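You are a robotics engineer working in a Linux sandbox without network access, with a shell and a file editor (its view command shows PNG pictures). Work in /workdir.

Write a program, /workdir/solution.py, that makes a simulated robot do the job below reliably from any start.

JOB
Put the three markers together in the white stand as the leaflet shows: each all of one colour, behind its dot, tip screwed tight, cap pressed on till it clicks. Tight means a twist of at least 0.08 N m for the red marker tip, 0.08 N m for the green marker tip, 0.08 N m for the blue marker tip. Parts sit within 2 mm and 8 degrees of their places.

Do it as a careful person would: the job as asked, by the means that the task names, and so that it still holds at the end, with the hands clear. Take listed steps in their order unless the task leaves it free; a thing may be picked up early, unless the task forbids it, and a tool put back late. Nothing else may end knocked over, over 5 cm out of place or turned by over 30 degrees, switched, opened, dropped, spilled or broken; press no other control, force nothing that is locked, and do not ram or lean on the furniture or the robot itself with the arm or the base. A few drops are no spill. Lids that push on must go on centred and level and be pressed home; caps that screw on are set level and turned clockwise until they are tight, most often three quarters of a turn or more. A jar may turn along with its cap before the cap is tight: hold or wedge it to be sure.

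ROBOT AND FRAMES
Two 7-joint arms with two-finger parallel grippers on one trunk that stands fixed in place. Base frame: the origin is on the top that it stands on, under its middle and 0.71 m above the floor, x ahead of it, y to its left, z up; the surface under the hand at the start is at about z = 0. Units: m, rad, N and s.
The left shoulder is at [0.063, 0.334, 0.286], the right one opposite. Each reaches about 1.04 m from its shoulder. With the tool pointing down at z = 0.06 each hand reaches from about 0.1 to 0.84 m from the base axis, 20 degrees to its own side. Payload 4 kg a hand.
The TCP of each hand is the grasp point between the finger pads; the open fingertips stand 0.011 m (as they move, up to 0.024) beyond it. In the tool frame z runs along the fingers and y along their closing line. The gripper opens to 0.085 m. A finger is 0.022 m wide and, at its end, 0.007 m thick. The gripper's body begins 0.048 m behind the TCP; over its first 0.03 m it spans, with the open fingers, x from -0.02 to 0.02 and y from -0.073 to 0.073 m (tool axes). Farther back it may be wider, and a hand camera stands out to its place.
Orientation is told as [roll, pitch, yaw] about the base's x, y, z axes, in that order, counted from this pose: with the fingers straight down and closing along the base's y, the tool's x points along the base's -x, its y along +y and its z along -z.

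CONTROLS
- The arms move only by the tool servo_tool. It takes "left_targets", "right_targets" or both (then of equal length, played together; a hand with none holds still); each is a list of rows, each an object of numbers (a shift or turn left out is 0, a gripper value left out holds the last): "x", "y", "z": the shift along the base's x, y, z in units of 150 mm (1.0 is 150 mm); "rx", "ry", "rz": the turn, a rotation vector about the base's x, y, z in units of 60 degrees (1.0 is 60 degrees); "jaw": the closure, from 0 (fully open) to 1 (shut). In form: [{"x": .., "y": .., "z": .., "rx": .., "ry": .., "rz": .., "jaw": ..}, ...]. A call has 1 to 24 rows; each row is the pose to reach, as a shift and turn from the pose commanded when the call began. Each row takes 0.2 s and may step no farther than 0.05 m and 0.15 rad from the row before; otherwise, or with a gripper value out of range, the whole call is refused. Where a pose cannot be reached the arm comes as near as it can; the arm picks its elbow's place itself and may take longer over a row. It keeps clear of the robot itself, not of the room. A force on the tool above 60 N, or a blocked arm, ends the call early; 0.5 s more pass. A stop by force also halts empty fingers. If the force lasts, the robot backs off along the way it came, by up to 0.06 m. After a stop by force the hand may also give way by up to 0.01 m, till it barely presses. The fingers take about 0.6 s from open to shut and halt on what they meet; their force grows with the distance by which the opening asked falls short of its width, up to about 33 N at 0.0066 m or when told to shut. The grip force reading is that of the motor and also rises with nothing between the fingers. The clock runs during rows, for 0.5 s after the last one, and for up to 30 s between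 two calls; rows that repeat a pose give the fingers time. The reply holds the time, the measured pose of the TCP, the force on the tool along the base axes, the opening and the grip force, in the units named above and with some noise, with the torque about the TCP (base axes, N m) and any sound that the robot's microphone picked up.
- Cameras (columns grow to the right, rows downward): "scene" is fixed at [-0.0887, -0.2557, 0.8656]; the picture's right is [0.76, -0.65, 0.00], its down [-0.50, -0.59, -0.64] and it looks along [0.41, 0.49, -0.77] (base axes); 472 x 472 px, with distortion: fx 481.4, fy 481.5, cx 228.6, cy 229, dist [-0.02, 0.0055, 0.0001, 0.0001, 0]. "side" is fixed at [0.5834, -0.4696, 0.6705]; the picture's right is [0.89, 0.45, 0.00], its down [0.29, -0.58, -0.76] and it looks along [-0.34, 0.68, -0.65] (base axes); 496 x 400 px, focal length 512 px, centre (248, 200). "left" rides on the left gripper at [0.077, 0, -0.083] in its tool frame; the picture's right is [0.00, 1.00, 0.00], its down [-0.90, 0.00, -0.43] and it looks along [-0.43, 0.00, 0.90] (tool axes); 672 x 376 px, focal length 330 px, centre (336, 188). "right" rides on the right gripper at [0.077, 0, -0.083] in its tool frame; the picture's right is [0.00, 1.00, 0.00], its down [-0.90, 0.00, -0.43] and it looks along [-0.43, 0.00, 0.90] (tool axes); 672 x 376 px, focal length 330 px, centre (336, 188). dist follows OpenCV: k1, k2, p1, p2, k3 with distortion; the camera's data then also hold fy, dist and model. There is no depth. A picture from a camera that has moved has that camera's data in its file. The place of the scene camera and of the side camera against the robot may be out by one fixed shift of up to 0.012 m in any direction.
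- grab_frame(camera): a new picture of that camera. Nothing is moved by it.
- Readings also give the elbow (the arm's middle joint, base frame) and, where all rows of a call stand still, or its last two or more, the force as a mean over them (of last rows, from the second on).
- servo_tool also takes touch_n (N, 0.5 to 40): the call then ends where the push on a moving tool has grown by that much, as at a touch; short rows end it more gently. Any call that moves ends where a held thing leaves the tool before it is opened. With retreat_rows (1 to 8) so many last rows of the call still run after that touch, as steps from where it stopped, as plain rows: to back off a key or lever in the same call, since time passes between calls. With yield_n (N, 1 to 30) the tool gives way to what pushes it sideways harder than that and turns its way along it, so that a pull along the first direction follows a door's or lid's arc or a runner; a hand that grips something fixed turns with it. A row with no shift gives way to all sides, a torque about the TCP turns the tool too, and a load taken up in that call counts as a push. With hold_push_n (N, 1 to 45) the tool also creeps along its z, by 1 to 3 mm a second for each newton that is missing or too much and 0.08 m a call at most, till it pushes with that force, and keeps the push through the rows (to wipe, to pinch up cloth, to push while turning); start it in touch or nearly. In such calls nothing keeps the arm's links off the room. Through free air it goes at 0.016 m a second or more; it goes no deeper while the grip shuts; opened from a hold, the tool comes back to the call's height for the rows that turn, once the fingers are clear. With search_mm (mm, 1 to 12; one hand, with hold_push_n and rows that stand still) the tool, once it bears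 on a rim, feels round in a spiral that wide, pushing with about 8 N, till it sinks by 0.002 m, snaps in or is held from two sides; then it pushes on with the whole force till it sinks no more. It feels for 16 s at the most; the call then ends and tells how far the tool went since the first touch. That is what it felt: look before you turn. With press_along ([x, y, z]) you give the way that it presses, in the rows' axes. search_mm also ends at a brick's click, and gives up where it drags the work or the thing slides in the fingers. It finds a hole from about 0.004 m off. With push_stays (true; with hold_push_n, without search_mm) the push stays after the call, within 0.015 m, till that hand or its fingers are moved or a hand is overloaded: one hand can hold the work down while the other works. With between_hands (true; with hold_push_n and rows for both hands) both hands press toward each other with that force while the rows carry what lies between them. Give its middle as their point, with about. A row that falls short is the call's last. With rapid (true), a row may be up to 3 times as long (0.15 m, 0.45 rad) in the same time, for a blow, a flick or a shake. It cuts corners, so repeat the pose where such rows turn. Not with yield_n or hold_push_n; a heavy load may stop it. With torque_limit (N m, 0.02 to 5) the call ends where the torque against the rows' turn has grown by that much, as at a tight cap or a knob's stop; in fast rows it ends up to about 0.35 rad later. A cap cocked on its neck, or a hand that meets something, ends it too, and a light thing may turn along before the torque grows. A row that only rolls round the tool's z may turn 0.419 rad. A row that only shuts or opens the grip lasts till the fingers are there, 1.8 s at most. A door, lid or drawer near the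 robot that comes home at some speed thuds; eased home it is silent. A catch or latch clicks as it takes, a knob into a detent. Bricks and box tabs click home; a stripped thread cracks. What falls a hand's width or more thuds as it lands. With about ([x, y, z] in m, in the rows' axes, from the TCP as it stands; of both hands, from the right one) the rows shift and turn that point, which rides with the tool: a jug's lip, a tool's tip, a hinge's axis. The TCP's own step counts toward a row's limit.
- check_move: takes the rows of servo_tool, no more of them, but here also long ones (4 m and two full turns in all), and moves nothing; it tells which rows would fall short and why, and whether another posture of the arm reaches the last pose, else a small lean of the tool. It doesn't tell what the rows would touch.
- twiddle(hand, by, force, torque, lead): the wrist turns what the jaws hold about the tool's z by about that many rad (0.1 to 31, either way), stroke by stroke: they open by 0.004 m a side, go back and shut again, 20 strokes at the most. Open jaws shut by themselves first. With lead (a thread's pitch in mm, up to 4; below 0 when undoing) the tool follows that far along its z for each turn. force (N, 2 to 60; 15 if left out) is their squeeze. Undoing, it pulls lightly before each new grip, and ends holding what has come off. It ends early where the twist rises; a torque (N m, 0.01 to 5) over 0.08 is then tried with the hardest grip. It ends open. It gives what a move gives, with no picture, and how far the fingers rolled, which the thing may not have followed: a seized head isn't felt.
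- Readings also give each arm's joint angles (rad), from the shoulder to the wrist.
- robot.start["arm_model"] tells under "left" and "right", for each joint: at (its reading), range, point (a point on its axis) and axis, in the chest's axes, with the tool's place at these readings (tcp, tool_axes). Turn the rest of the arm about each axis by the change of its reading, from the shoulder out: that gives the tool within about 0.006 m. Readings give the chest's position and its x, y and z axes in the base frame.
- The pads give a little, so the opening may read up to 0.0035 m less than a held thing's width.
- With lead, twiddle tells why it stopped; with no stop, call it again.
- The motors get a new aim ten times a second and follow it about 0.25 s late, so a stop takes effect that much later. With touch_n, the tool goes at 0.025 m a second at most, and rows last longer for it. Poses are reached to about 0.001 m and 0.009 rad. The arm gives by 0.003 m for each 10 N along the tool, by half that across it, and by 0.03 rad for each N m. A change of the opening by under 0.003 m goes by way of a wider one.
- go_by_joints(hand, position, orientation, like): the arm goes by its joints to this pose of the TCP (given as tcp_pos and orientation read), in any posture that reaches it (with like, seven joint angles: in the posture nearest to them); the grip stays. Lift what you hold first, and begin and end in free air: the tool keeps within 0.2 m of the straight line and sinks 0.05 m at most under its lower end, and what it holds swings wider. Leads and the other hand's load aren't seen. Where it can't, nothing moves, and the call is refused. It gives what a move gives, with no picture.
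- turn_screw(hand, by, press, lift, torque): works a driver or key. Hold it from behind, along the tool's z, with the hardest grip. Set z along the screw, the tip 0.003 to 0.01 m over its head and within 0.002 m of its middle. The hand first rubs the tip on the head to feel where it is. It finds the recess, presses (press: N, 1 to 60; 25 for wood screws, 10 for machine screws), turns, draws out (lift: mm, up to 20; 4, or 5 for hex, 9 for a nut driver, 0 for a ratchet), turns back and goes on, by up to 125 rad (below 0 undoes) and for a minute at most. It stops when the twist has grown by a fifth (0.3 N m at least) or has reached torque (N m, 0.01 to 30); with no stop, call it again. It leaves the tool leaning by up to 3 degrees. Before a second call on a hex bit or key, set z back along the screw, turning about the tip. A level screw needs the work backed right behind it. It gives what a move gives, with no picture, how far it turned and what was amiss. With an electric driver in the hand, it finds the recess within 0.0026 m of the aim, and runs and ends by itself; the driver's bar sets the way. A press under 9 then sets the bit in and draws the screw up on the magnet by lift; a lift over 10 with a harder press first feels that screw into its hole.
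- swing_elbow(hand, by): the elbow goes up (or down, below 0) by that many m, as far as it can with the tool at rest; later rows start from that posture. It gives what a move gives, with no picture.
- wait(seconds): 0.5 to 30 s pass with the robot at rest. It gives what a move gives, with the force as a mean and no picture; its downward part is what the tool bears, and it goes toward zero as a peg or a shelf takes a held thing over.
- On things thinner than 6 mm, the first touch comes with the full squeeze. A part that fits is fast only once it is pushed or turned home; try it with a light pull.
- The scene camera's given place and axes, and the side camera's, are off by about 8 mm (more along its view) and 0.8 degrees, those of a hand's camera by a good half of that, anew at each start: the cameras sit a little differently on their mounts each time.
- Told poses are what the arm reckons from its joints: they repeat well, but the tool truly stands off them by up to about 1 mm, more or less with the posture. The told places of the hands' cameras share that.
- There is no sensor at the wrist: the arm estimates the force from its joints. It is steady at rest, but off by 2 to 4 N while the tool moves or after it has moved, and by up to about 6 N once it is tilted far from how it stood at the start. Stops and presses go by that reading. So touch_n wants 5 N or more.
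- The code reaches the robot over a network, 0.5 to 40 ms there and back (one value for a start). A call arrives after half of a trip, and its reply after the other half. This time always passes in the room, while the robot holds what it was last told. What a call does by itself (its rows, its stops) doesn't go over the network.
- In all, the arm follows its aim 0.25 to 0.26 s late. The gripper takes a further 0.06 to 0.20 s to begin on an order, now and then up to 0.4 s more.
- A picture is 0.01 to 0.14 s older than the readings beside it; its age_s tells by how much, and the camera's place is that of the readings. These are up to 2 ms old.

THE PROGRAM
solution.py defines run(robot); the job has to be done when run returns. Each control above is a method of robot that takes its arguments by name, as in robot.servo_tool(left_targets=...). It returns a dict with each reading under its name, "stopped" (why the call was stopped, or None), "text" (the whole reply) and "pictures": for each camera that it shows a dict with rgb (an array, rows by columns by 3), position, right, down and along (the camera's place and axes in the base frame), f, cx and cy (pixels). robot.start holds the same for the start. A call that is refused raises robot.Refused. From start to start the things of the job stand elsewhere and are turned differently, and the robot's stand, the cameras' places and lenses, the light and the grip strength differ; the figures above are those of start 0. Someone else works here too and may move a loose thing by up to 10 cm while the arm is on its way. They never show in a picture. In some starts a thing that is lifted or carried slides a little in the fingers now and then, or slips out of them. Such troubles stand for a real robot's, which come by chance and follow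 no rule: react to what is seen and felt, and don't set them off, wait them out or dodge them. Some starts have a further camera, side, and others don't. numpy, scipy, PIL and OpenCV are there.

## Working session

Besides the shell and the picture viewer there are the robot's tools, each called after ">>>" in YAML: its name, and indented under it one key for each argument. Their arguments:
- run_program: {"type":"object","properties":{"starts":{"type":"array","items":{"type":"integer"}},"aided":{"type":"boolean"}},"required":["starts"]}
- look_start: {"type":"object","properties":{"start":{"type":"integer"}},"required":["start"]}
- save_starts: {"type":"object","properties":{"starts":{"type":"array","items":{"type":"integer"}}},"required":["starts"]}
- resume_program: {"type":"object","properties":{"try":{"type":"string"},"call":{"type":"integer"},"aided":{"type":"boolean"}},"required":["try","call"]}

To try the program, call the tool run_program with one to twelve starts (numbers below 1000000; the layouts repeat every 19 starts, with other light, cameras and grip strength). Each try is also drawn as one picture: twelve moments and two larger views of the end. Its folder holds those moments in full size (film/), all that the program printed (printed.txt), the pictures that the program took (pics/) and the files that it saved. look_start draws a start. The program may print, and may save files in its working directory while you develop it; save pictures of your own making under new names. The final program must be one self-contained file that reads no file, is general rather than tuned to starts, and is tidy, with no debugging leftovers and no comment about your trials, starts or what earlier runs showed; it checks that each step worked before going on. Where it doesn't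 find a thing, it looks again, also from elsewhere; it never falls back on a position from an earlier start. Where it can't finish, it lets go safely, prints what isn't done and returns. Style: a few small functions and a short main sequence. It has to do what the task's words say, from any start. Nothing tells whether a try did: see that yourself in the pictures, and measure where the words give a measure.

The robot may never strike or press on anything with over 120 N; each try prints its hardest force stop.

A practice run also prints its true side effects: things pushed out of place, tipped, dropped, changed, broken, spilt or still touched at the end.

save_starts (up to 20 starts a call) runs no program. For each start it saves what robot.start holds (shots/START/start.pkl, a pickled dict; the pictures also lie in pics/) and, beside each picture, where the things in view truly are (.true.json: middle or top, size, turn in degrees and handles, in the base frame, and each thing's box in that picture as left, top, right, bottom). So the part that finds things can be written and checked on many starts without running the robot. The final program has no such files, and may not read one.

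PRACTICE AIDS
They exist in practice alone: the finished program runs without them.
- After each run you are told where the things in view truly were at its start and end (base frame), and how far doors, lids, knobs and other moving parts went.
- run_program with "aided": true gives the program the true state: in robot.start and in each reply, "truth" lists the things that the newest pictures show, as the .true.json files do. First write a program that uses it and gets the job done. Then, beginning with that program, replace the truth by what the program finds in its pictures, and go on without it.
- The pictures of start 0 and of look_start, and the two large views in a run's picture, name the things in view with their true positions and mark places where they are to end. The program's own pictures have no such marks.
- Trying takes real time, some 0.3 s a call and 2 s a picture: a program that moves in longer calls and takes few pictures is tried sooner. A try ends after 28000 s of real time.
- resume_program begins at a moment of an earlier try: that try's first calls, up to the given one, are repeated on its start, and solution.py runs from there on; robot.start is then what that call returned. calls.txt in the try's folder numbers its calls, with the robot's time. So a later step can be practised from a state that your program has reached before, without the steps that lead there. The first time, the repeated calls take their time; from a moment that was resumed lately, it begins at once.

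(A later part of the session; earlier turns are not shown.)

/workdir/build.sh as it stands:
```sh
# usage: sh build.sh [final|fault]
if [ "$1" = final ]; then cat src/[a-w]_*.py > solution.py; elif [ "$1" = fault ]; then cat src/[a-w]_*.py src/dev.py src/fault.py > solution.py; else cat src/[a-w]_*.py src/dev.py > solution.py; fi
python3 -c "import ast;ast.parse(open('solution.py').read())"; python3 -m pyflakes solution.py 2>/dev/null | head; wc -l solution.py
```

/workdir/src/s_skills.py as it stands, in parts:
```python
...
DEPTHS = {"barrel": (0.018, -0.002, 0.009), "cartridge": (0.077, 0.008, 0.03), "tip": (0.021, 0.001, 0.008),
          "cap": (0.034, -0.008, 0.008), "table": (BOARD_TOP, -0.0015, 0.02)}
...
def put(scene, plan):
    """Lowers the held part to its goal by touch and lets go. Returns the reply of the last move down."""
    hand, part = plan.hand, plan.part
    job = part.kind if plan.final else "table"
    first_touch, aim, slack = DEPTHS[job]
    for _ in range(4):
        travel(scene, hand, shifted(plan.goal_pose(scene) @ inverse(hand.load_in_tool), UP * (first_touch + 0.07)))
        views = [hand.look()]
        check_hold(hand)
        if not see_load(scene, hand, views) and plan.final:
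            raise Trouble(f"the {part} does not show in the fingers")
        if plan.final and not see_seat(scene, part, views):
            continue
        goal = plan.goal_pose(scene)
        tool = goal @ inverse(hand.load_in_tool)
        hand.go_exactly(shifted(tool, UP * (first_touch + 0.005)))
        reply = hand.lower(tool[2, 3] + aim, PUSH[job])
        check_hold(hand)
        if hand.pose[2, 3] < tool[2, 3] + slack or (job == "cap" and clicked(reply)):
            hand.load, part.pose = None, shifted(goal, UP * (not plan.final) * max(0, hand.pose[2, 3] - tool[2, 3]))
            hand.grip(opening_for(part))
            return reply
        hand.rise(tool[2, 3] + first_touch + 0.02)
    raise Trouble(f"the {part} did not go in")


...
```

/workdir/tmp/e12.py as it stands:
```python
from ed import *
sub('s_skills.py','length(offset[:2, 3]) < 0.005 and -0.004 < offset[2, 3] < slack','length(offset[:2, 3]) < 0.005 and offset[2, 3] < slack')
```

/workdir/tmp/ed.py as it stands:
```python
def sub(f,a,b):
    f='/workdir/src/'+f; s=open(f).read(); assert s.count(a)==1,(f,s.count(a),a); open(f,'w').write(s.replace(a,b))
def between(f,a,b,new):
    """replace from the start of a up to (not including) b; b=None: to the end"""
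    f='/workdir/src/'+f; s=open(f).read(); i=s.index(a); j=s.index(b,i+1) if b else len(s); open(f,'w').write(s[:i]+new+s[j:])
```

View /workdir/tmp/chk.png

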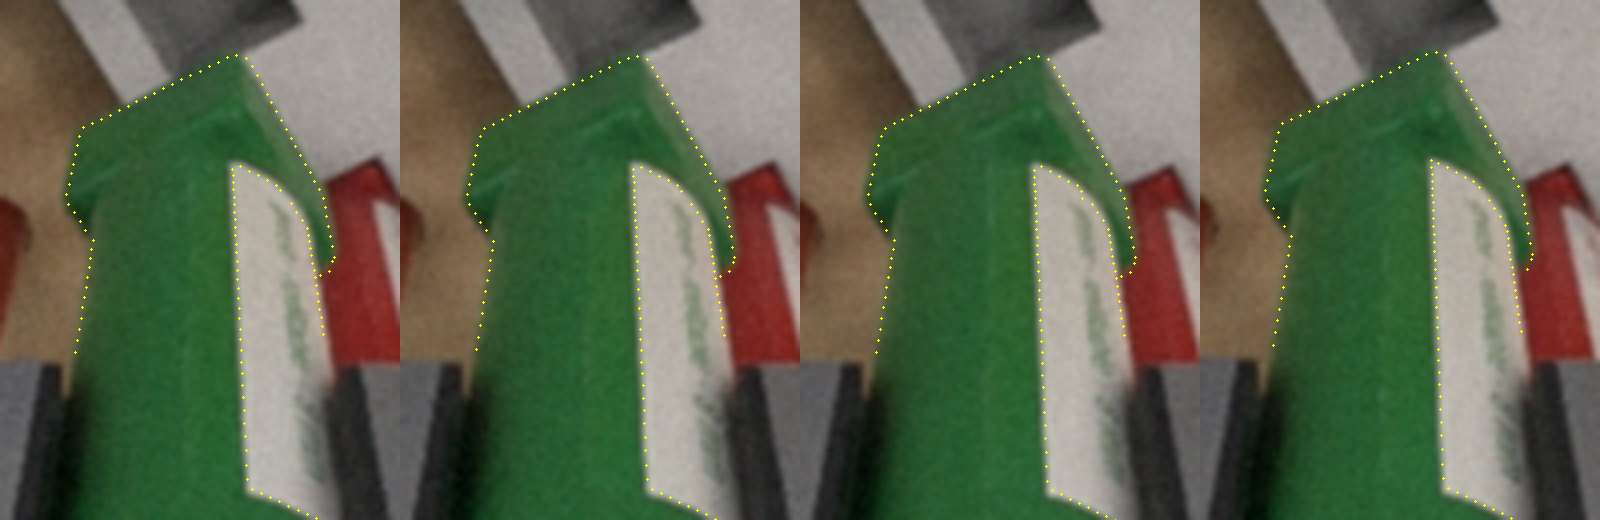

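```bash
cd /workdir; show(){ awk -v pat="$2" '$0~"best_plan.*"pat{on=1} on&&/pose_below/{c++} on&&c>=2{print} on&&/ put \(/{exit}' $1 | grep -v -E "view [0-9]" | sed -E 's/ j (-?[0-9.]+ ){7}ez [0-9.]+//' | cut -c1-260; echo; }; show runs/023_start325/log.txt "red barrel"; show runs/018_start300/log.txt "green barrel"; show runs/018_start310/log.txt "blue barrel"
```

```text
  pose_below (0.1s) red barrel: at [ 335.9 -148.8   48.7] tilt 0.0 yaw -88 | err [-0.1  0.2 -0.3] true tilt 0 yaw -87 lk 0.94
      . mv r 150.4 [0.3344, -0.1483, 0.1253] [0, 0, -87] F [0.7, 1.4, 0.2] w 0.0352  
      . mv r 151.1 [0.336, -0.1489, 0.1263] [0, 0, -86] F [0.4, 1.4, -0.1] w 0.0352  
      . mv r 151.8 [0.3357, -0.1479, 0.1264] [0, 0, -86] F [1.4, 1.3, 0.9] w 0.0352  
      . mv r 152.6 [0.3351, -0.1493, 0.1264] [0, 0, -87] F [0.9, 1.7, -0.1] w 0.0352  
      . mv r 155.3 [0.3355, -0.149, 0.0834] [-1, 0, -87] F [-0.6, 1.7, 2.0] w 0.0352 {'touch_n': 8} 
      . mv r 156.2 [0.3355, -0.1489, 0.0833] [-1, 0, -87] F [-0.2, 1.0, 2.2] w 0.026  
      . mv r 157.4 [0.3348, -0.1492, 0.1131] [0, 0, -87] F [-1.0, -0.2, -1.0] w 0.026  
      . mv r 158.5 [0.3348, -0.1483, 0.2259] [0, 0, -87] F [0.0, 1.3, -0.2] w 0.026  
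      . mv r 161.3 [0.3046, 0.0676, 0.2255] [0, 0, 0] F [0.3, 0.8, -0.5] w 0.026  
      . mv r 162.0 [0.3045, 0.0677, 0.1961] [0, 0, 0] F [1.1, 2.0, 1.3] w 0.026  
  see_load (0.0s) True red barrel: at [305.6  68.6 162. ] tilt 0.8 yaw -6 | err [0.6 0.6 0. ] true tilt 1 yaw -5 lk 0.89/1.0 in tool [-0.1  1.4 83.7] axis [-0.003 -0.007 -1.   ]
  see_seat (0.0s) True stand: at [298.7  10.4  29. ] tilt 0.0 yaw 0 | err [-0.3  0.4  0. ] true tilt 0 yaw 0 lk 0.89/1.0
      . mv r 164.1 [0.3039, 0.0684, 0.1303] [-1, 0, 6] F [0.4, -2.2, 0.4] w 0.0256  
      . mv r 164.8 [0.3047, 0.067, 0.1301] [0, 0, 6] F [-1.5, -0.6, -0.1] w 0.0256  
      . mv r 165.6 [0.3052, 0.0678, 0.1306] [0, 0, 6] F [-1.9, -0.7, -0.9] w 0.0256  
      . mv r 166.3 [0.303, 0.0681, 0.1297] [-1, 0, 6] F [-1.7, -0.1, -0.4] w 0.0256  
      . mv r 167.9 [0.3037, 0.0686, 0.1241] [-1, 0, 6] F [0.5, -2.2, 1.1] w 0.0256 {'touch_n': 14} ['stopped in row 5 (right hand): TOUCH']
      . mv r 168.6 [0.3037, 0.0678, 0.1458] [0, 0, 6] F [2.1, 0.2, 0.3] w 0.0256  
      . mv r 169.6 [0.3035, 0.068, 0.1978] [0, 0, 6] F [0.0, 1.2, -1.0] w 0.0256  
      . mv r 170.3 [0.3046, 0.0677, 0.1972] [-1, 0, 6] F [-1.1, 0.3, 0.6] w 0.0256  
      . mv r 171.1 [0.3039, 0.0682, 0.1962] [-1, 0, 6] F [-1.5, -0.3, 0.0] w 0.0256  
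  see_load (0.0s) True red barrel: at [304.8  68.1 162.2] tilt 1.8 yaw -5 | err [-0.2  0.1  0.2] true tilt 2 yaw -4 lk 0.91/1.0 in tool [ 1.2  0.1 83.2] axis [-0.031  0.005 -1.   ]
  see_seat (0.0s) True stand: at [298.7  10.1  29. ] tilt 0.0 yaw 0 | err [-0.3  0.1  0. ] true tilt 0 yaw 0 lk 0.88/1.0
      . mv r 173.1 [0.3031, 0.0669, 0.1292] [1, -2, 12] F [-0.2, -0.2, 1.0] w 0.0256  
      . mv r 173.9 [0.3037, 0.068, 0.1294] [1, -2, 12] F [0.1, -0.8, -0.5] w 0.0256  
      . mv r 175.8 [0.3041, 0.0681, 0.1065] [0, -2, 12] F [0.0, -1.5, 4.2] w 0.0256 {'touch_n': 14} 
      . mv r 177.2 [0.304, 0.0681, 0.1064] [0, -2, 12] F [1.1, -0.1, 0.2] w 0.0355  
  put (0.2s) red barrel released

  pose_below (0.2s) green barrel: at [332.1 -34.6  48.6] tilt 0.0 yaw -82 lk 0.74
      . mv r 135.6 [0.3319, -0.036, 0.1267] [0, 0, -85] F [-0.6, 0.0, 0.8] w 0.0356  
      . mv r 138.3 [0.3315, -0.0361, 0.084] [0, 0, -85] F [0.4, -0.7, 0.7] w 0.0356 {'touch_n': 8} 
      . mv r 139.4 [0.3315, -0.0361, 0.084] [0, 0, -85] F [-0.3, -0.6, 1.2] w 0.026  
      . mv r 140.5 [0.332, -0.0365, 0.1147] [0, 0, -85] F [-1.0, 0.1, -0.4] w 0.026  
      . mv r 141.5 [0.3314, -0.0359, 0.1996] [0, 0, -85] F [-0.6, -1.0, 0.2] w 0.026  
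      . mv r 144.2 [0.3047, 0.1087, 0.1996] [0, 0, 0] F [0.6, -1.2, -0.6] w 0.026  
      . mv r 144.9 [0.3034, 0.1093, 0.197] [0, 0, 0] F [-0.4, -1.1, -1.1] w 0.026  
  see_load (0.0s) True green barrel: at [303.9 111.4 161.4] tilt 0.7 yaw -2 lk 0.93/1.0 in tool [-0.9  0.2 84.7] axis [ 0.008 -0.003 -1.   ]
  see_seat (0.0s) True stand: at [298.5 110.7  29. ] tilt 0.0 yaw -0 lk 0.74/1.0
      . mv r 146.9 [0.3052, 0.1086, 0.1301] [0, 1, 2] F [-0.4, -0.4, -1.5] w 0.026  
      . mv r 148.4 [0.305, 0.1096, 0.1248] [0, 1, 2] F [-0.3, -2.2, 0.4] w 0.026 {'touch_n': 14} ['stopped in row 5 (right hand): TOUCH']
      . mv r 149.2 [0.3051, 0.1083, 0.1466] [0, 1, 2] F [-1.4, -0.2, -0.7] w 0.026  
      . mv r 150.1 [0.3055, 0.1087, 0.1996] [0, 1, 2] F [0.5, -0.6, 0.2] w 0.026  
      . mv r 150.8 [0.3055, 0.1092, 0.199] [0, 0, 2] F [0.7, -0.9, 0.2] w 0.026  
      . mv r 151.5 [0.304, 0.1085, 0.197] [0, 1, 2] F [0.9, -1.9, -0.3] w 0.026  
  see_load (0.0s) True green barrel: at [303.5 110.4 161.4] tilt 0.5 yaw 0 lk 0.90/1.0 in tool [-0.3  0.3 84.5] axis [ 0.004  0.001 -1.   ]
  see_seat (0.0s) True stand: at [298.3 110.6  29. ] tilt 0.0 yaw 0 lk 0.79/1.0
      . mv r 153.7 [0.3048, 0.1092, 0.1312] [0, 0, 2] F [-0.4, 0.0, -0.5] w 0.026  
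      . mv r 155.2 [0.3045, 0.1084, 0.1251] [0, 0, 2] F [-0.7, 0.0, -0.5] w 0.026 {'touch_n': 14} ['stopped in row 5 (right hand): TOUCH']
      . mv r 156.0 [0.3055, 0.1088, 0.1463] [0, 0, 2] F [-0.2, 0.1, -1.3] w 0.026  
      . mv r 156.9 [0.3051, 0.1089, 0.1993] [0, 0, 2] F [0.1, -0.4, -1.6] w 0.026  
      . mv r 157.6 [0.3054, 0.109, 0.1993] [0, 0, 2] F [0.7, -0.6, -0.2] w 0.026  
      . mv r 158.3 [0.3047, 0.1081, 0.1961] [0, 1, 2] F [1.3, -0.6, -0.1] w 0.026  
  see_load (0.0s) True green barrel: at [304.4 110.1 160.8] tilt 0.3 yaw -0 lk 0.91/1.0 in tool [-0.4  0.1 84.5] axis [ 0.005  0.002 -1.   ]
  see_seat (0.0s) True stand: at [298.3 110.8  29. ] tilt 0.0 yaw -0 lk 0.78/1.0
      . mv r 160.3 [0.3044, 0.1099, 0.1315] [0, 0, 2] F [-0.9, -0.6, -1.4] w 0.026  
      . mv r 161.3 [0.3058, 0.1075, 0.1308] [0, 1, 2] F [-1.4, -0.4, 0.9] w 0.026  
      . mv r 162.0 [0.3052, 0.1091, 0.1318] [0, 0, 2] F [0.0, -0.3, 0.0] w 0.026  
      . mv r 163.9 [0.3046, 0.1091, 0.1079] [0, 0, 2] F [-0.2, -1.4, 5.9] w 0.026 {'touch_n': 14} 
      . mv r 165.2 [0.3046, 0.1089, 0.1079] [0, 0, 2] F [0.3, -0.1, 0.4] w 0.0348  
  put (0.4s) green barrel released

  pose_below (0.1s) blue barrel: at [328.4 161.9  48.9] tilt 0.0 yaw 111 lk 0.82
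      . mv l 186.0 [0.3281, 0.1617, 0.1255] [0, 0, 171] F [0.0, -1.4, -1.6] w 0.0347  
      . mv l 188.7 [0.3281, 0.1621, 0.0842] [0, -1, 171] F [-0.4, -0.6, -1.0] w 0.0347 {'touch_n': 8} 
      . mv l 189.7 [0.3281, 0.1622, 0.0844] [0, 0, 171] F [0.1, -0.4, -0.6] w 0.0259  
      . mv l 190.8 [0.3283, 0.1623, 0.1148] [0, 0, 171] F [-0.2, -0.6, -1.4] w 0.0259  
      . mv l 191.9 [0.3279, 0.1621, 0.2251] [0, 0, 171] F [0.3, -2.2, -1.6] w 0.0259  
      . mv l 195.4 [0.2981, -0.056, 0.2251] [0, 0, 59] F [-0.8, -1.3, -0.7] w 0.0259  
      . mv l 196.2 [0.2979, -0.0543, 0.1964] [0, 0, 59] F [-0.4, -1.7, -1.0] w 0.0259  
  see_load (0.0s) True blue barrel: at [297.3 -54.  161.4] tilt 0.6 yaw -1 lk 0.95/1.0 in tool [-0.1  0.9 84.9] axis [-0.001 -0.011 -1.   ]
  see_seat (0.0s) True stand: at [293.    2.8  29. ] tilt 0.0 yaw -1 lk 0.86/1.0
      . mv l 198.2 [0.2983, -0.0566, 0.1308] [0, 0, 59] F [-0.3, -1.1, -1.6] w 0.0259  
      . mv l 199.0 [0.299, -0.0548, 0.1309] [-1, 0, 59] F [-0.7, -2.3, -1.7] w 0.0259  
      . mv l 199.7 [0.2978, -0.0564, 0.1309] [-1, 0, 59] F [-0.7, -1.1, -2.3] w 0.0259  
      . mv l 200.5 [0.2987, -0.054, 0.1305] [-1, 0, 59] F [0.0, -1.3, -1.6] w 0.0259  
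      . mv l 202.0 [0.2973, -0.0552, 0.126] [-1, 0, 59] F [-0.9, -0.3, 1.2] w 0.0259 {'touch_n': 14} ['stopped in row 5 (left hand): TOUCH']
      . mv l 202.8 [0.2982, -0.0546, 0.1459] [-1, 0, 59] F [-0.7, -1.3, -1.5] w 0.0259  
      . mv l 203.7 [0.2979, -0.0545, 0.1993] [-1, 0, 59] F [0.5, -2.7, -1.7] w 0.0259  
      . mv l 204.5 [0.2978, -0.0558, 0.1989] [-1, 0, 59] F [0.7, -1.8, -1.4] w 0.0259  
      . mv l 205.2 [0.2986, -0.0558, 0.1951] [-1, 0, 59] F [0.3, -1.0, -1.2] w 0.0259  
  see_load (0.0s) True blue barrel: at [298.5 -55.3 160.2] tilt 2.1 yaw -1 lk 0.94/1.0 in tool [-2.7  1.2 84.8] axis [ 0.041 -0.008 -0.999]
  see_seat (0.0s) True stand: at [292.6   2.7  29. ] tilt 0.0 yaw -1 lk 0.87/1.0
      . mv l 207.3 [0.2984, -0.0544, 0.1311] [0, 2, 59] F [-0.7, -0.3, -1.0] w 0.0259  
      . mv l 208.0 [0.2998, -0.0543, 0.131] [-1, 2, 59] F [-0.6, -1.2, -1.4] w 0.0259  
      . mv l 208.8 [0.2987, -0.0557, 0.1309] [-1, 2, 59] F [-1.1, -0.1, -1.3] w 0.0259  
      . mv l 210.3 [0.2986, -0.0556, 0.1254] [-1, 2, 59] F [-0.2, 0.4, 0.1] w 0.0259 {'touch_n': 14} ['stopped in row 5 (left hand): TOUCH']
      . mv l 211.0 [0.2986, -0.0553, 0.1467] [-1, 2, 59] F [0.0, -2.1, -1.8] w 0.0259  
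      . mv l 212.0 [0.2983, -0.0554, 0.1984] [-1, 2, 59] F [-1.4, -1.2, -1.9] w 0.0259  
      . mv l 212.8 [0.2991, -0.0555, 0.1986] [-1, 2, 58] F [0.9, -0.9, -2.2] w 0.0259  
      . mv l 213.5 [0.2982, -0.0545, 0.1956] [-1, 2, 59] F [0.0, -1.0, -0.4] w 0.0259  
  see_load (0.0s) True blue barrel: at [297.4 -55.4 160.9] tilt 0.2 yaw -1 lk 0.93/1.0 in tool [-2.4  1.  84.4] axis [ 0.042 -0.007 -0.999]
  see_seat (0.0s) True stand: at [292.6   2.5  29. ] tilt 0.0 yaw -1 lk 0.84/1.0
      . mv l 215.6 [0.2993, -0.0556, 0.1311] [0, 2, 58] F [-0.2, -0.8, -0.9] w 0.0259  
      . mv l 216.3 [0.299, -0.0543, 0.1298] [-1, 3, 59] F [-0.8, -0.4, -0.7] w 0.0259  
      . mv l 218.4 [0.2985, -0.0549, 0.1081] [0, 3, 58] F [-2.1, -0.5, 5.0] w 0.0259 {'touch_n': 14} 
      . mv l 219.7 [0.2985, -0.0549, 0.1081] [0, 3, 58] F [-0.1, -0.6, -0.9] w 0.0347  
  put (0.3s) blue barrel released
```

```bash
cd /workdir; cat > tmp/e13.py <<'EOF'
from ed import *
sub('s_skills.py','''    first_touch, aim, slack = DEPTHS[job]
    for _ in range(4):''','''    first_touch, aim, slack = DEPTHS[job]
    for _ in range(6):''')
EOF
cd tmp && python3 e13.py && cd .. && sh build.sh final && diff final_v2.py solution.py; cp solution.py final_v3.py; rm -rf src_v5; cp -r src src_v5
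```

```text
1588 solution.py
1399c1399
<     for _ in range(4):
---
>     for _ in range(6):
1450c1450
<     return is_upright(offset) and facing and length(offset[:2, 3]) < 0.005 and -0.004 < offset[2, 3] < slack
---
>     return is_upright(offset) and facing and length(offset[:2, 3]) < 0.005 and offset[2, 3] < slack
```

>>> run_program:
  starts: [336,337,338,339,340,341,342,343,344,345,346,347]

```text
start 336: the program ran to its end; ended at 825 s after 434 calls; force stops 0; side effects: none; picture: runs/024_start336/film.png
truly, at the start (base frame, m): marker stand middle [0.313, -0.076, 0.029], turned -90.0 degrees; red marker barrel middle [0.187, -0.22, 0.013], turned 130.0 degrees; red ink cartridge middle [0.391, -0.044, 0.049], turned -90.0 degrees; green marker barrel middle [0.395, -0.235, 0.049], turned 67.0 degrees; green ink cartridge middle [0.459, -0.044, 0.049], turned -90.0 degrees; blue marker barrel middle [0.217, 0.098, 0.049], turned 172.0 degrees; blue ink cartridge middle [0.391, -0.108, 0.049], turned -90.0 degrees; red marker tip middle [0.391, -0.172, 0.038], turned -90.0 degrees; red marker cap middle [0.225, -0.032, 0.037], turned -128.0 degrees; green marker tip middle [0.225, -0.088, 0.04], turned 72.0 degrees; green marker cap middle [0.391, 0.02, 0.035], turned -90.0 degrees; blue marker tip middle [0.239, 0.02, 0.038], turned -90.0 degrees; blue marker cap middle [0.239, -0.172, 0.035], turned -90.0 degrees; phone stand middle [0.452, -0.323, 0.037], turned -114.0 degrees; wooden pen tray middle [0.285, -0.65, 0.012], turned 0.0 degrees; wiping cloth middle [0.525, -0.67, 0.001], its own corners [[0.426, -0.562, 0.001], [0.415, -0.755, 0.003], [0.611, -0.769, 0.004], [0.623, -0.575, 0.003]], 100% lying open
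truly, at the end (base frame, m): marker stand middle [0.313, -0.076, 0.029], turned -90.0 degrees; red marker barrel middle [0.319, -0.018, 0.073], turned -91.0 degrees; red ink cartridge middle [0.319, -0.018, 0.088], turned -75.0 degrees; green marker barrel middle [0.319, -0.076, 0.073], turned -90.0 degrees; green ink cartridge middle [0.32, -0.076, 0.088], turned -76.0 degrees; blue marker barrel middle [0.319, -0.134, 0.073], turned -90.0 degrees; blue ink cartridge middle [0.318, -0.135, 0.088], turned -95.0 degrees; red marker tip middle [0.319, -0.018, 0.136], turned -152.0 degrees; red marker cap middle [0.319, -0.018, 0.149], turned -124.0 degrees; green marker tip middle [0.319, -0.076, 0.136], turned -93.0 degrees; green marker cap middle [0.319, -0.076, 0.149], turned -105.0 degrees; blue marker tip middle [0.319, -0.134, 0.136], turned 107.0 degrees; blue marker cap middle [0.319, -0.134, 0.149], turned -75.0 degrees; pen holder middle [0.477, 0.475, 0.051], turned -84.0 degrees; grey rollerball pen middle [0.334, 0.465, 0.005], turned -92.0 degrees; olive gel pen middle [0.333, 0.429, 0.004], turned -94.0 degrees
All three markers are put together.

start 337: the program ran to its end; ended at 749 s after 398 calls; force stops 0; side effects: none; picture: runs/024_start337/film.png
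truly, at the start (base frame, m): marker stand middle [0.299, 0.06, 0.029], turned -90.0 degrees; red marker barrel middle [0.507, 0.033, 0.049], turned -145.0 degrees; red ink cartridge middle [0.377, 0.092, 0.049], turned -90.0 degrees; green marker barrel middle [0.504, 0.197, 0.049], turned 70.0 degrees; green ink cartridge middle [0.445, 0.092, 0.049], turned -90.0 degrees; blue marker barrel middle [0.42, -0.09, 0.049], turned -79.0 degrees; blue ink cartridge middle [0.377, 0.028, 0.049], turned -90.0 degrees; red marker tip middle [0.364, -0.023, 0.04], turned 105.0 degrees; red marker cap middle [0.232, 0.079, 0.037], turned -47.0 degrees; green marker tip middle [0.225, 0.028, 0.038], turned -90.0 degrees; green marker cap middle [0.377, 0.156, 0.035], turned -90.0 degrees; blue marker tip middle [0.225, 0.156, 0.038], turned -90.0 degrees; blue marker cap middle [0.225, -0.036, 0.035], turned -90.0 degrees; phone stand middle [0.452, -0.173, 0.037], turned -114.0 degrees; frosted gel pen cap middle [0.369, 0.237, 0.004], turned -102.0 degrees; thick marker cap middle [0.342, 0.262, 0.007], turned -125.0 degrees
truly, at the end (base frame, m): marker stand middle [0.299, 0.06, 0.029], turned -90.0 degrees; red marker barrel middle [0.305, 0.118, 0.073], turned -91.0 degrees; red ink cartridge middle [0.306, 0.117, 0.088], turned -112.0 degrees; green marker barrel middle [0.305, 0.06, 0.073], turned -90.0 degrees; green ink cartridge middle [0.305, 0.06, 0.088], turned -110.0 degrees; blue marker barrel middle [0.305, 0.002, 0.073], turned -90.0 degrees; blue ink cartridge middle [0.305, 0.002, 0.088], turned -87.0 degrees; red marker tip middle [0.305, 0.118, 0.136], turned 132.0 degrees; red marker cap middle [0.305, 0.118, 0.149], turned -131.0 degrees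; green marker tip middle [0.305, 0.06, 0.136], turned 87.0 degrees; green marker cap middle [0.305, 0.06, 0.149], turned -125.0 degrees; blue marker tip middle [0.305, 0.002, 0.136], turned 82.0 degrees; blue marker cap middle [0.305, 0.002, 0.149], turned -121.0 degrees; thick black marker middle [0.332, 0.553, 0.008], turned -97.0 degrees; peach gel pen middle [0.346, 0.515, 0.005], turned -99.0 degrees; black double marker middle [0.367, 0.522, 0.005], turned -99.0 degrees
truly, parts that move: right table drawer slides from 0 (shut) to 280 (open) mm: 0 at the start, 0 to 0 on the way, 0 at the end
All three markers are put together.

start 338: the program ran to its end; ended at 769 s after 407 calls; force stops 0; side effects: none; picture: runs/024_start338/film.png
truly, at the start (base frame, m): marker stand middle [0.299, 0.11, 0.029], turned -90.0 degrees; red marker barrel middle [0.261, 0.258, 0.049], turned -31.0 degrees; red ink cartridge middle [0.377, 0.142, 0.049], turned -90.0 degrees; green marker barrel middle [0.332, -0.036, 0.049], turned -176.0 degrees; green ink cartridge middle [0.445, 0.142, 0.049], turned -90.0 degrees; blue marker barrel middle [0.502, 0.175, 0.049], turned 28.0 degrees; blue ink cartridge middle [0.377, 0.078, 0.049], turned -90.0 degrees; red marker tip middle [0.377, 0.014, 0.038], turned -90.0 degrees; red marker cap middle [0.214, 0.155, 0.037], turned -118.0 degrees; green marker tip middle [0.225, 0.078, 0.038], turned -90.0 degrees; green marker cap middle [0.377, 0.206, 0.035], turned -90.0 degrees; blue marker tip middle [0.225, 0.206, 0.038], turned -90.0 degrees; blue marker cap middle [0.205, 0.03, 0.037], turned -163.0 degrees; frosted gel pen cap middle [0.369, 0.287, 0.004], turned -102.0 degrees;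 olive gel pen cap middle [0.45, 0.264, 0.004], turned 81.0 degrees; thick marker cap middle [0.342, 0.312, 0.007], turned -125.0 degrees
truly, at the end (base frame, m): marker stand middle [0.299, 0.11, 0.029], turned -90.0 degrees; red marker barrel middle [0.305, 0.168, 0.073], turned -90.0 degrees; red ink cartridge middle [0.306, 0.168, 0.088], turned -92.0 degrees; green marker barrel middle [0.305, 0.11, 0.073], turned -91.0 degrees; green ink cartridge middle [0.306, 0.11, 0.088], turned -108.0 degrees; blue marker barrel middle [0.305, 0.052, 0.073], turned -90.0 degrees; blue ink cartridge middle [0.305, 0.052, 0.088], turned -87.0 degrees; red marker tip middle [0.305, 0.168, 0.136], turned 120.0 degrees; red marker cap middle [0.305, 0.168, 0.149], turned -134.0 degrees; green marker tip middle [0.305, 0.11, 0.136], turned 74.0 degrees; green marker cap middle [0.305, 0.11, 0.149], turned -131.0 degrees; blue marker tip middle [0.305, 0.052, 0.136], turned 121.0 degrees; blue marker cap middle [0.305, 0.052, 0.149], turned -177.0 degrees; black sign pen middle [0.357, 0.539, 0.005], turned -99.0 degrees; grey twin-tip pen middle [0.337, 0.556, 0.004], turned -100.0 degrees; peach gel pen middle [0.346, 0.565, 0.005], turned -99.0 degrees
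All three markers are put together.

start 339: the program ran to its end; ended at 758 s after 392 calls; force stops 0; side effects: none; picture: runs/024_start339/film.png
truly, at the start (base frame, m): marker stand middle [0.299, 0.01, 0.029], turned -90.0 degrees; red marker barrel middle [0.472, -0.136, 0.049], turned -1.0 degrees; red ink cartridge middle [0.377, 0.042, 0.049], turned -90.0 degrees; green marker barrel middle [0.376, 0.164, 0.049], turned -102.0 degrees; green ink cartridge middle [0.445, 0.042, 0.049], turned -90.0 degrees; blue marker barrel middle [0.231, -0.141, 0.049], turned 175.0 degrees; blue ink cartridge middle [0.377, -0.022, 0.049], turned -90.0 degrees; red marker tip middle [0.359, -0.091, 0.04], turned -150.0 degrees; red marker cap middle [0.212, 0.041, 0.037], turned -63.0 degrees; green marker tip middle [0.226, -0.032, 0.04], turned 79.0 degrees; green marker cap middle [0.377, 0.106, 0.035], turned -90.0 degrees; blue marker tip middle [0.225, 0.106, 0.038], turned -90.0 degrees; blue marker cap middle [0.225, -0.086, 0.035], turned -90.0 degrees; phone stand middle [0.452, -0.223, 0.037], turned -114.0 degrees; marker work board middle [0.335, 0.01, 0.008], turned -90.0 degrees; marker leaflet middle [0.64, 0.205, 0.133], turned -89.0 degrees
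truly, at the end (base frame, m): marker stand middle [0.299, 0.01, 0.029], turned -90.0 degrees; red marker barrel middle [0.305, 0.068, 0.073], turned -92.0 degrees; red ink cartridge middle [0.305, 0.068, 0.088], turned -103.0 degrees; green marker barrel middle [0.305, 0.01, 0.073], turned -92.0 degrees; green ink cartridge middle [0.305, 0.009, 0.088], turned -110.0 degrees; blue marker barrel middle [0.305, -0.048, 0.073], turned -91.0 degrees; blue ink cartridge middle [0.305, -0.048, 0.088], turned -107.0 degrees; red marker tip middle [0.305, 0.068, 0.136], turned 61.0 degrees; red marker cap middle [0.305, 0.068, 0.149], turned -29.0 degrees; green marker tip middle [0.305, 0.01, 0.136], turned -133.0 degrees; green marker cap middle [0.305, 0.01, 0.149], turned -122.0 degrees; blue marker tip middle [0.305, -0.048, 0.136], turned 97.0 degrees; blue marker cap middle [0.305, -0.048, 0.149], turned -91.0 degrees; pen holder middle [0.477, 0.575, 0.051], turned -84.0 degrees; thick black marker middle [0.332, 0.503, 0.008], turned -97.0 degrees; grey rollerball pen middle [0.334, 0.565, 0.005], turned -92.0 degrees
All three markers are put together.

start 340: the program ran to its end; ended at 751 s after 410 calls; force stops 0; side effects: none; picture: runs/024_start340/film.png
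truly, at the start (base frame, m): marker stand middle [0.249, 0.06, 0.029], turned -90.0 degrees; red marker barrel middle [0.198, -0.062, 0.029], turned 168.0 degrees; red ink cartridge middle [0.327, 0.092, 0.049], turned -90.0 degrees; green marker barrel middle [0.319, -0.125, 0.049], turned -59.0 degrees; green ink cartridge middle [0.395, 0.092, 0.049], turned -90.0 degrees; blue marker barrel middle [0.453, 0.075, 0.049], turned -123.0 degrees; blue ink cartridge middle [0.327, 0.028, 0.049], turned -90.0 degrees; red marker tip middle [0.327, -0.036, 0.038], turned -90.0 degrees; red marker cap middle [0.182, 0.107, 0.037], turned -2.0 degrees; green marker tip middle [0.175, 0.028, 0.038], turned -90.0 degrees; green marker cap middle [0.327, 0.156, 0.035], turned -90.0 degrees; blue marker tip middle [0.175, 0.156, 0.038], turned -90.0 degrees; blue marker cap middle [0.171, -0.022, 0.037], turned -104.0 degrees; marker leaflet middle [0.603, 0.182, 0.133], turned -92.0 degrees; phone stand middle [0.402, -0.173, 0.037], turned -114.0 degrees; olive gel pen cap middle [0.4, 0.214, 0.004], turned 81.0 degrees
truly, at the end (base frame, m): marker stand middle [0.249, 0.06, 0.029], turned -90.0 degrees; red marker barrel middle [0.255, 0.118, 0.073], turned -90.0 degrees; red ink cartridge middle [0.255, 0.117, 0.088], turned -81.0 degrees; green marker barrel middle [0.255, 0.06, 0.073], turned -90.0 degrees; green ink cartridge middle [0.255, 0.06, 0.088], turned -74.0 degrees; blue marker barrel middle [0.255, 0.002, 0.073], turned -89.0 degrees; blue ink cartridge middle [0.255, 0.001, 0.088], turned -82.0 degrees; red marker tip middle [0.255, 0.118, 0.136], turned 125.0 degrees; red marker cap middle [0.255, 0.118, 0.149], turned -27.0 degrees; green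 marker tip middle [0.255, 0.06, 0.136], turned 104.0 degrees; green marker cap middle [0.255, 0.06, 0.149], turned -120.0 degrees; blue marker tip middle [0.255, 0.002, 0.136], turned 110.0 degrees; blue marker cap middle [0.255, 0.002, 0.149], turned -52.0 degrees; pen holder middle [0.427, 0.625, 0.051], turned -84.0 degrees; black brush pen middle [0.323, 0.534, 0.005], turned -98.0 degrees; black double marker middle [0.317, 0.522, 0.005], turned -99.0 degrees
truly, parts that move: right table drawer slides from 0 (shut) to 280 (open) mm: 0 at the start, 0 to 0 on the way, 0 at the end
All three markers are put together.

start 341: the program ran to its end; ended at 742 s after 397 calls; force stops 0; side effects: none; picture: runs/024_start341/film.png
truly, at the start (base frame, m): marker stand middle [0.299, 0.01, 0.029], turned -90.0 degrees; red marker barrel middle [0.202, -0.158, 0.049], turned -139.0 degrees; red ink cartridge middle [0.377, 0.042, 0.049], turned -90.0 degrees; green marker barrel middle [0.504, -0.088, 0.049], turned 118.0 degrees; green ink cartridge middle [0.445, 0.042, 0.049], turned -90.0 degrees; blue marker barrel middle [0.306, 0.163, 0.049], turned -65.0 degrees; blue ink cartridge middle [0.377, -0.022, 0.049], turned -90.0 degrees; red marker tip middle [0.377, -0.086, 0.038], turned -90.0 degrees; red marker cap middle [0.225, 0.042, 0.035], turned -90.0 degrees; green marker tip middle [0.225, -0.022, 0.038], turned -90.0 degrees; green marker cap middle [0.377, 0.106, 0.035], turned -90.0 degrees; blue marker tip middle [0.225, 0.106, 0.038], turned -90.0 degrees; blue marker cap middle [0.225, -0.086, 0.035], turned -90.0 degrees; marker leaflet middle [0.632, 0.165, 0.133], turned -93.0 degrees; olive gel pen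 cap middle [0.45, 0.164, 0.004], turned 81.0 degrees; phone stand middle [0.452, -0.223, 0.037], turned -114.0 degrees
truly, at the end (base frame, m): marker stand middle [0.299, 0.01, 0.029], turned -90.0 degrees; red marker barrel middle [0.305, 0.068, 0.073], turned -90.0 degrees; red ink cartridge middle [0.305, 0.068, 0.088], turned -95.0 degrees; green marker barrel middle [0.305, 0.01, 0.073], turned -90.0 degrees; green ink cartridge middle [0.305, 0.01, 0.088], turned -104.0 degrees; blue marker barrel middle [0.305, -0.048, 0.073], turned -90.0 degrees; blue ink cartridge middle [0.304, -0.048, 0.088], turned -103.0 degrees; red marker tip middle [0.305, 0.068, 0.136], turned 110.0 degrees; red marker cap middle [0.305, 0.068, 0.149], turned -121.0 degrees; green marker tip middle [0.305, 0.01, 0.136], turned 88.0 degrees; green marker cap middle [0.305, 0.01, 0.149], turned -119.0 degrees; blue marker tip middle [0.305, -0.048, 0.136], turned 64.0 degrees; blue marker cap middle [0.305, -0.048, 0.149], turned -74.0 degrees; pen holder middle [0.477, 0.575, 0.051], turned -84.0 degrees; thick black marker middle [0.332, 0.503, 0.008], turned -97.0 degrees; wooden pen tray middle [0.285, -0.55, 0.012], turned 0.0 degrees
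truly, parts that move: right table drawer slides from 0 (shut) to 280 (open) mm: 0 at the start, 0 to 0 on the way, 0 at the end
All three markers are put together.

start 342: the program ran to its end; ended at 739 s after 399 calls; force stops 0; side effects: none; picture: runs/024_start342/film.png
truly, at the start (base frame, m): marker stand middle [0.299, 0.06, 0.029], turned -90.0 degrees; red marker barrel middle [0.503, 0.067, 0.049], turned 114.0 degrees; red ink cartridge middle [0.377, 0.092, 0.049], turned -90.0 degrees; green marker barrel middle [0.204, 0.234, 0.049], turned -57.0 degrees; green ink cartridge middle [0.445, 0.092, 0.049], turned -90.0 degrees; blue marker barrel middle [0.497, -0.086, 0.049], turned 155.0 degrees; blue ink cartridge middle [0.377, 0.028, 0.049], turned -90.0 degrees; red marker tip middle [0.366, -0.016, 0.04], turned 75.0 degrees; red marker cap middle [0.236, 0.082, 0.037], turned 61.0 degrees; green marker tip middle [0.225, 0.028, 0.038], turned -90.0 degrees; green marker cap middle [0.377, 0.156, 0.035], turned -90.0 degrees; blue marker tip middle [0.236, 0.153, 0.04], turned 46.0 degrees; blue marker cap middle [0.225, -0.036, 0.035], turned -90.0 degrees; long grey twin marker cap middle [0.363, 0.377, 0.012], turned -88.0 degrees; blue gel pen cap middle [0.35, 0.365, 0.009], turned -89.0 degrees; sketching pencil guard middle [0.373, 0.359, 0.004], turned -90.0 degrees
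truly, at the end (base frame, m): marker stand middle [0.299, 0.06, 0.029], turned -90.0 degrees; red marker barrel middle [0.305, 0.118, 0.073], turned -90.0 degrees; red ink cartridge middle [0.305, 0.119, 0.088], turned -80.0 degrees; green marker barrel middle [0.305, 0.06, 0.073], turned -91.0 degrees; green ink cartridge middle [0.304, 0.061, 0.088], turned -80.0 degrees; blue marker barrel middle [0.304, 0.002, 0.073], turned -90.0 degrees; blue ink cartridge middle [0.305, 0.002, 0.088], turned -90.0 degrees; red marker tip middle [0.305, 0.118, 0.136], turned 4.0 degrees; red marker cap middle [0.305, 0.118, 0.149], turned -31.0 degrees; green marker tip middle [0.305, 0.06, 0.136], turned 70.0 degrees; green marker cap middle [0.305, 0.06, 0.149], turned -136.0 degrees; blue marker tip middle [0.304, 0.002, 0.136], turned -146.0 degrees; blue marker cap middle [0.304, 0.002, 0.149], turned -121.0 degrees; thick black marker middle [0.332, 0.553, 0.008], turned -97.0 degrees; long double marker cap middle [0.302, 0.533, 0.006], turned 81.0 degrees; peach gel pen middle [0.346, 0.515, 0.005], turned -99.0 degrees
truly, parts that move: right table drawer slides from 0 (shut) to 280 (open) mm: 0 at the start, 0 to 0 on the way, 0 at the end
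All three markers are put together.

start 343: the program ran to its end; ended at 789 s after 416 calls; force stops 0; side effects: none; picture: runs/024_start343/film.png
truly, at the start (base frame, m): marker stand middle [0.293, -0.012, 0.029], turned -93.0 degrees; red marker barrel middle [0.464, 0.228, 0.013], turned -105.0 degrees; red ink cartridge middle [0.373, 0.015, 0.049], turned -93.0 degrees; green marker barrel middle [0.516, 0.099, 0.049], turned 159.0 degrees; green ink cartridge middle [0.44, 0.011, 0.049], turned -93.0 degrees; blue marker barrel middle [0.294, 0.162, 0.049], turned -54.0 degrees; blue ink cartridge middle [0.369, -0.049, 0.049], turned -93.0 degrees; red marker tip middle [0.365, -0.113, 0.038], turned -93.0 degrees; red marker cap middle [0.221, 0.024, 0.035], turned -93.0 degrees; green marker tip middle [0.217, -0.04, 0.038], turned -93.0 degrees; green marker cap middle [0.376, 0.079, 0.035], turned -93.0 degrees; blue marker tip middle [0.237, 0.107, 0.04], turned -179.0 degrees; blue marker cap middle [0.213, -0.104, 0.035], turned -93.0 degrees; phone stand middle [0.452, -0.223, 0.037], turned -114.0 degrees; olive gel pen cap middle [0.45, 0.164, 0.004], turned 81.0 degrees; frosted gel pen cap middle [0.369, 0.187, 0.004], turned -102.0 degrees
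truly, at the end (base frame, m): marker stand middle [0.293, -0.012, 0.029], turned -93.0 degrees; red marker barrel middle [0.302, 0.045, 0.073], turned -95.0 degrees; red ink cartridge middle [0.303, 0.045, 0.088], turned -93.0 degrees; green marker barrel middle [0.298, -0.013, 0.073], turned -93.0 degrees; green ink cartridge middle [0.298, -0.013, 0.088], turned -101.0 degrees; blue marker barrel middle [0.296, -0.071, 0.073], turned -94.0 degrees; blue ink cartridge middle [0.296, -0.07, 0.088], turned -103.0 degrees; red marker tip middle [0.302, 0.045, 0.136], turned 13.0 degrees; red marker cap middle [0.302, 0.045, 0.149], turned -50.0 degrees; green marker tip middle [0.298, -0.013, 0.136], turned 129.0 degrees; green marker cap middle [0.298, -0.013, 0.149], turned 149.0 degrees; blue marker tip middle [0.296, -0.071, 0.136], turned -30.0 degrees; blue marker cap middle [0.296, -0.071, 0.149], turned -19.0 degrees; pen holder middle [0.477, 0.575, 0.051], turned -84.0 degrees; thick black marker middle [0.332, 0.503, 0.008], turned -97.0 degrees; grey rollerball pen middle [0.334, 0.565, 0.005], turned -92.0 degrees
All three markers are put together.

start 344: the program ran to its end; ended at 749 s after 393 calls; force stops 0; side effects: none; picture: runs/024_start344/film.png
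truly, at the start (base frame, m): marker stand middle [0.299, 0.01, 0.029], turned -90.0 degrees; red marker barrel middle [0.336, -0.149, 0.049], turned -177.0 degrees; red ink cartridge middle [0.377, 0.042, 0.049], turned -90.0 degrees; green marker barrel middle [0.515, 0.16, 0.049], turned 32.0 degrees; green ink cartridge middle [0.445, 0.042, 0.049], turned -90.0 degrees; blue marker barrel middle [0.446, -0.086, 0.059], turned 91.0 degrees; blue ink cartridge middle [0.377, -0.022, 0.049], turned -90.0 degrees; red marker tip middle [0.364, -0.104, 0.04], turned -100.0 degrees; red marker cap middle [0.225, 0.042, 0.035], turned -90.0 degrees; green marker tip middle [0.225, -0.022, 0.038], turned -90.0 degrees; green marker cap middle [0.377, 0.106, 0.035], turned -90.0 degrees; blue marker tip middle [0.225, 0.106, 0.038], turned -90.0 degrees; blue marker cap middle [0.225, -0.086, 0.035], turned -90.0 degrees; marker leaflet middle [0.671, 0.169, 0.133], turned -95.0 degrees; olive gel pen cap middle [0.45, 0.164, 0.004], turned 81.0 degrees; plain twin-tip pen cap middle [0.372, 0.262, 0.004], turned -142.0 degrees
truly, at the end (base frame, m): marker stand middle [0.299, 0.01, 0.029], turned -90.0 degrees; red marker barrel middle [0.305, 0.068, 0.073], turned -90.0 degrees; red ink cartridge middle [0.305, 0.067, 0.088], turned -111.0 degrees; green marker barrel middle [0.305, 0.01, 0.073], turned -90.0 degrees; green ink cartridge middle [0.305, 0.009, 0.088], turned -102.0 degrees; blue marker barrel middle [0.305, -0.048, 0.073], turned -90.0 degrees; blue ink cartridge middle [0.305, -0.047, 0.088], turned -109.0 degrees; red marker tip middle [0.305, 0.068, 0.136], turned 45.0 degrees; red marker cap middle [0.305, 0.068, 0.149], turned -125.0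 degrees; green marker tip middle [0.305, 0.01, 0.136], turned 94.0 degrees; green marker cap middle [0.305, 0.01, 0.149], turned -117.0 degrees; blue marker tip middle [0.305, -0.048, 0.136], turned 61.0 degrees; blue marker cap middle [0.305, -0.048, 0.149], turned -72.0 degrees; pen holder middle [0.477, 0.576, 0.051], turned -83.0 degrees; thick black marker middle [0.332, 0.503, 0.008], turned -97.0 degrees; grey rollerball pen middle [0.334, 0.565, 0.005], turned -92.0 degrees
truly, parts that move: right table drawer slides from 0 (shut) to 280 (open) mm: 0 at the start, 0 to 0 on the way, 0 at the end
All three markers are put together.

start 345: the program ran to its end; ended at 859 s after 484 calls; force stops 0; side effects: none; picture: runs/024_start345/film.png
truly, at the start (base frame, m): marker stand middle [0.299, 0.01, 0.029], turned -90.0 degrees; red marker barrel middle [0.204, -0.107, 0.029], turned -165.0 degrees; red ink cartridge middle [0.377, 0.042, 0.049], turned -90.0 degrees; green marker barrel middle [0.502, 0.148, 0.049], turned -173.0 degrees; green ink cartridge middle [0.445, 0.042, 0.049], turned -90.0 degrees; blue marker barrel middle [0.221, 0.164, 0.049], turned 59.0 degrees; blue ink cartridge middle [0.377, -0.022, 0.049], turned -90.0 degrees; red marker tip middle [0.377, -0.086, 0.038], turned -90.0 degrees; red marker cap middle [0.218, 0.043, 0.036], turned -90.0 degrees; green marker tip middle [0.225, -0.022, 0.038], turned -90.0 degrees; green marker cap middle [0.377, 0.106, 0.035], turned -90.0 degrees; blue marker tip middle [0.225, 0.106, 0.038], turned -90.0 degrees; blue marker cap middle [0.235, -0.062, 0.029], turned -15.0 degrees; marker leaflet middle [0.662, 0.206, 0.133], turned -81.0 degrees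; phone stand middle [0.452, -0.223, 0.037], turned -114.0 degrees; olive gel pen cap middle [0.45, 0.164, 0.004], turned 81.0 degrees
truly, at the end (base frame, m): marker stand middle [0.299, 0.01, 0.029], turned -90.0 degrees; red marker barrel middle [0.305, 0.068, 0.073], turned -90.0 degrees; red ink cartridge middle [0.305, 0.069, 0.088], turned -85.0 degrees; green marker barrel middle [0.305, 0.01, 0.073], turned -90.0 degrees; green ink cartridge middle [0.305, 0.009, 0.088], turned -72.0 degrees; blue marker barrel middle [0.305, -0.048, 0.073], turned -90.0 degrees; blue ink cartridge middle [0.304, -0.048, 0.088], turned -80.0 degrees; red marker tip middle [0.305, 0.068, 0.136], turned 118.0 degrees; red marker cap middle [0.305, 0.068, 0.149], turned -55.0 degrees; green marker tip middle [0.305, 0.01, 0.136], turned 48.0 degrees; green marker cap middle [0.305, 0.01, 0.149], turned -106.0 degrees; blue marker tip middle [0.305, -0.048, 0.136], turned 96.0 degrees; blue marker cap middle [0.305, -0.048, 0.149], turned 177.0 degrees; pen holder middle [0.477, 0.576, 0.051], turned -83.0 degrees; thick black marker middle [0.332, 0.503, 0.008], turned -97.0 degrees; olive gel pen middle [0.333, 0.529, 0.004], turned -94.0 degrees
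truly, parts that move: right table drawer slides from 0 (shut) to 280 (open) mm: 0 at the start, 0 to 0 on the way, 0 at the end
the blue cap does not show where it was
All three markers are put together.

start 346: the program ran to its end; ended at 798 s after 419 calls; force stops 0; side effects: none; picture: runs/024_start346/film.png
truly, at the start (base frame, m): marker stand middle [0.299, 0.11, 0.029], turned -90.0 degrees; red marker barrel middle [0.515, 0.092, 0.049], turned 92.0 degrees; red ink cartridge middle [0.377, 0.142, 0.049], turned -90.0 degrees; green marker barrel middle [0.227, -0.045, 0.049], turned 61.0 degrees; green ink cartridge middle [0.445, 0.142, 0.049], turned -90.0 degrees; blue marker barrel middle [0.348, -0.043, 0.049], turned -4.0 degrees; blue ink cartridge middle [0.377, 0.078, 0.049], turned -90.0 degrees; red marker tip middle [0.396, 0.026, 0.04], turned -88.0 degrees; red marker cap middle [0.225, 0.142, 0.035], turned -90.0 degrees; green marker tip middle [0.222, 0.097, 0.04], turned -115.0 degrees; green marker cap middle [0.391, 0.221, 0.037], turned 134.0 degrees; blue marker tip middle [0.225, 0.206, 0.038], turned -90.0 degrees; blue marker cap middle [0.225, 0.014, 0.035], turned -90.0 degrees; phone stand middle [0.452, -0.123, 0.037], turned -114.0 degrees; long grey twin marker cap middle [0.363, 0.427, 0.012], turned -88.0 degrees; blue gel pen cap middle [0.35, 0.415, 0.009], turned -89.0 degrees
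truly, at the end (base frame, m): marker stand middle [0.299, 0.11, 0.029], turned -90.0 degrees; red marker barrel middle [0.305, 0.168, 0.073], turned -91.0 degrees; red ink cartridge middle [0.306, 0.167, 0.088], turned -96.0 degrees; green marker barrel middle [0.305, 0.11, 0.073], turned -92.0 degrees; green ink cartridge middle [0.306, 0.11, 0.088], turned -118.0 degrees; blue marker barrel middle [0.305, 0.052, 0.073], turned -90.0 degrees; blue ink cartridge middle [0.305, 0.052, 0.088], turned -107.0 degrees; red marker tip middle [0.305, 0.168, 0.136], turned 92.0 degrees; red marker cap middle [0.305, 0.168, 0.149], turned -119.0 degrees; green marker tip middle [0.305, 0.11, 0.136], turned 79.0 degrees; green marker cap middle [0.305, 0.11, 0.149], turned 99.0 degrees; blue marker tip middle [0.305, 0.052, 0.136], turned 102.0 degrees; blue marker cap middle [0.305, 0.052, 0.149], turned -17.0 degrees; black sign pen middle [0.357, 0.539, 0.005], turned -99.0 degrees; grey twin-tip pen middle [0.337, 0.556, 0.004], turned -100.0 degrees; peach gel pen middle [0.346, 0.565, 0.005], turned -99.0 degrees
truly, parts that move: right table drawer slides from 0 (shut) to 280 (open) mm: 0 at the start, 0 to 0 on the way, 0 at the end
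All three markers are put together.

start 347: the program ran to its end; ended at 898 s after 503 calls; force stops 0; side effects: none; picture: runs/024_start347/film.png
truly, at the start (base frame, m): marker stand middle [0.287, -0.09, 0.029], turned -94.0 degrees; red marker barrel middle [0.326, -0.236, 0.049], turned 99.0 degrees; red ink cartridge middle [0.377, -0.058, 0.049], turned -90.0 degrees; green marker barrel middle [0.529, -0.053, 0.013], turned 66.0 degrees; green ink cartridge middle [0.445, -0.058, 0.049], turned -90.0 degrees; blue marker barrel middle [0.508, 0.031, 0.013], turned -135.0 degrees; blue ink cartridge middle [0.377, -0.122, 0.049], turned -90.0 degrees; red marker tip middle [0.377, -0.186, 0.038], turned -90.0 degrees; red marker cap middle [0.225, -0.058, 0.035], turned -90.0 degrees; green marker tip middle [0.225, -0.122, 0.038], turned -90.0 degrees; green marker cap middle [0.377, 0.006, 0.035], turned -90.0 degrees; blue marker tip middle [0.225, 0.006, 0.038], turned -90.0 degrees; blue marker cap middle [0.225, -0.186, 0.035], turned -90.0 degrees; phone stand middle [0.452, -0.323, 0.037], turned -114.0 degrees; scribble pad middle [0.275, -0.385, 0.005], turned -94.0 degrees; marker leaflet middle [0.654, 0.092, 0.133], turned -91.0 degrees
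truly, at the end (base frame, m): marker stand middle [0.287, -0.09, 0.029], turned -94.0 degrees; red marker barrel middle [0.297, -0.033, 0.073], turned -94.0 degrees; red ink cartridge middle [0.297, -0.034, 0.088], turned -105.0 degrees; green marker barrel middle [0.293, -0.09, 0.073], turned -94.0 degrees; green ink cartridge middle [0.293, -0.091, 0.088], turned -111.0 degrees; blue marker barrel middle [0.289, -0.148, 0.073], turned -95.0 degrees; blue ink cartridge middle [0.289, -0.148, 0.088], turned -106.0 degrees; red marker tip middle [0.297, -0.033, 0.136], turned 101.0 degrees; red marker cap middle [0.297, -0.033, 0.149], turned -58.0 degrees; green marker tip middle [0.293, -0.09, 0.136], turned 136.0 degrees; green marker cap middle [0.293, -0.09, 0.149], turned -125.0 degrees; blue marker tip middle [0.289, -0.148, 0.136], turned 97.0 degrees; blue marker cap middle [0.289, -0.148, 0.149], turned -17.0 degrees; pen holder middle [0.477, 0.475, 0.051], turned -84.0 degrees; grey rollerball pen middle [0.334, 0.465, 0.005], turned -92.0 degrees; olive gel pen middle [0.333, 0.429, 0.004], turned -94.0 degrees
the right hand did not get there: stopped in row 1 (right hand): the held thing left the tool; the commanded pose is now the measured one
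All three markers are put together.
```

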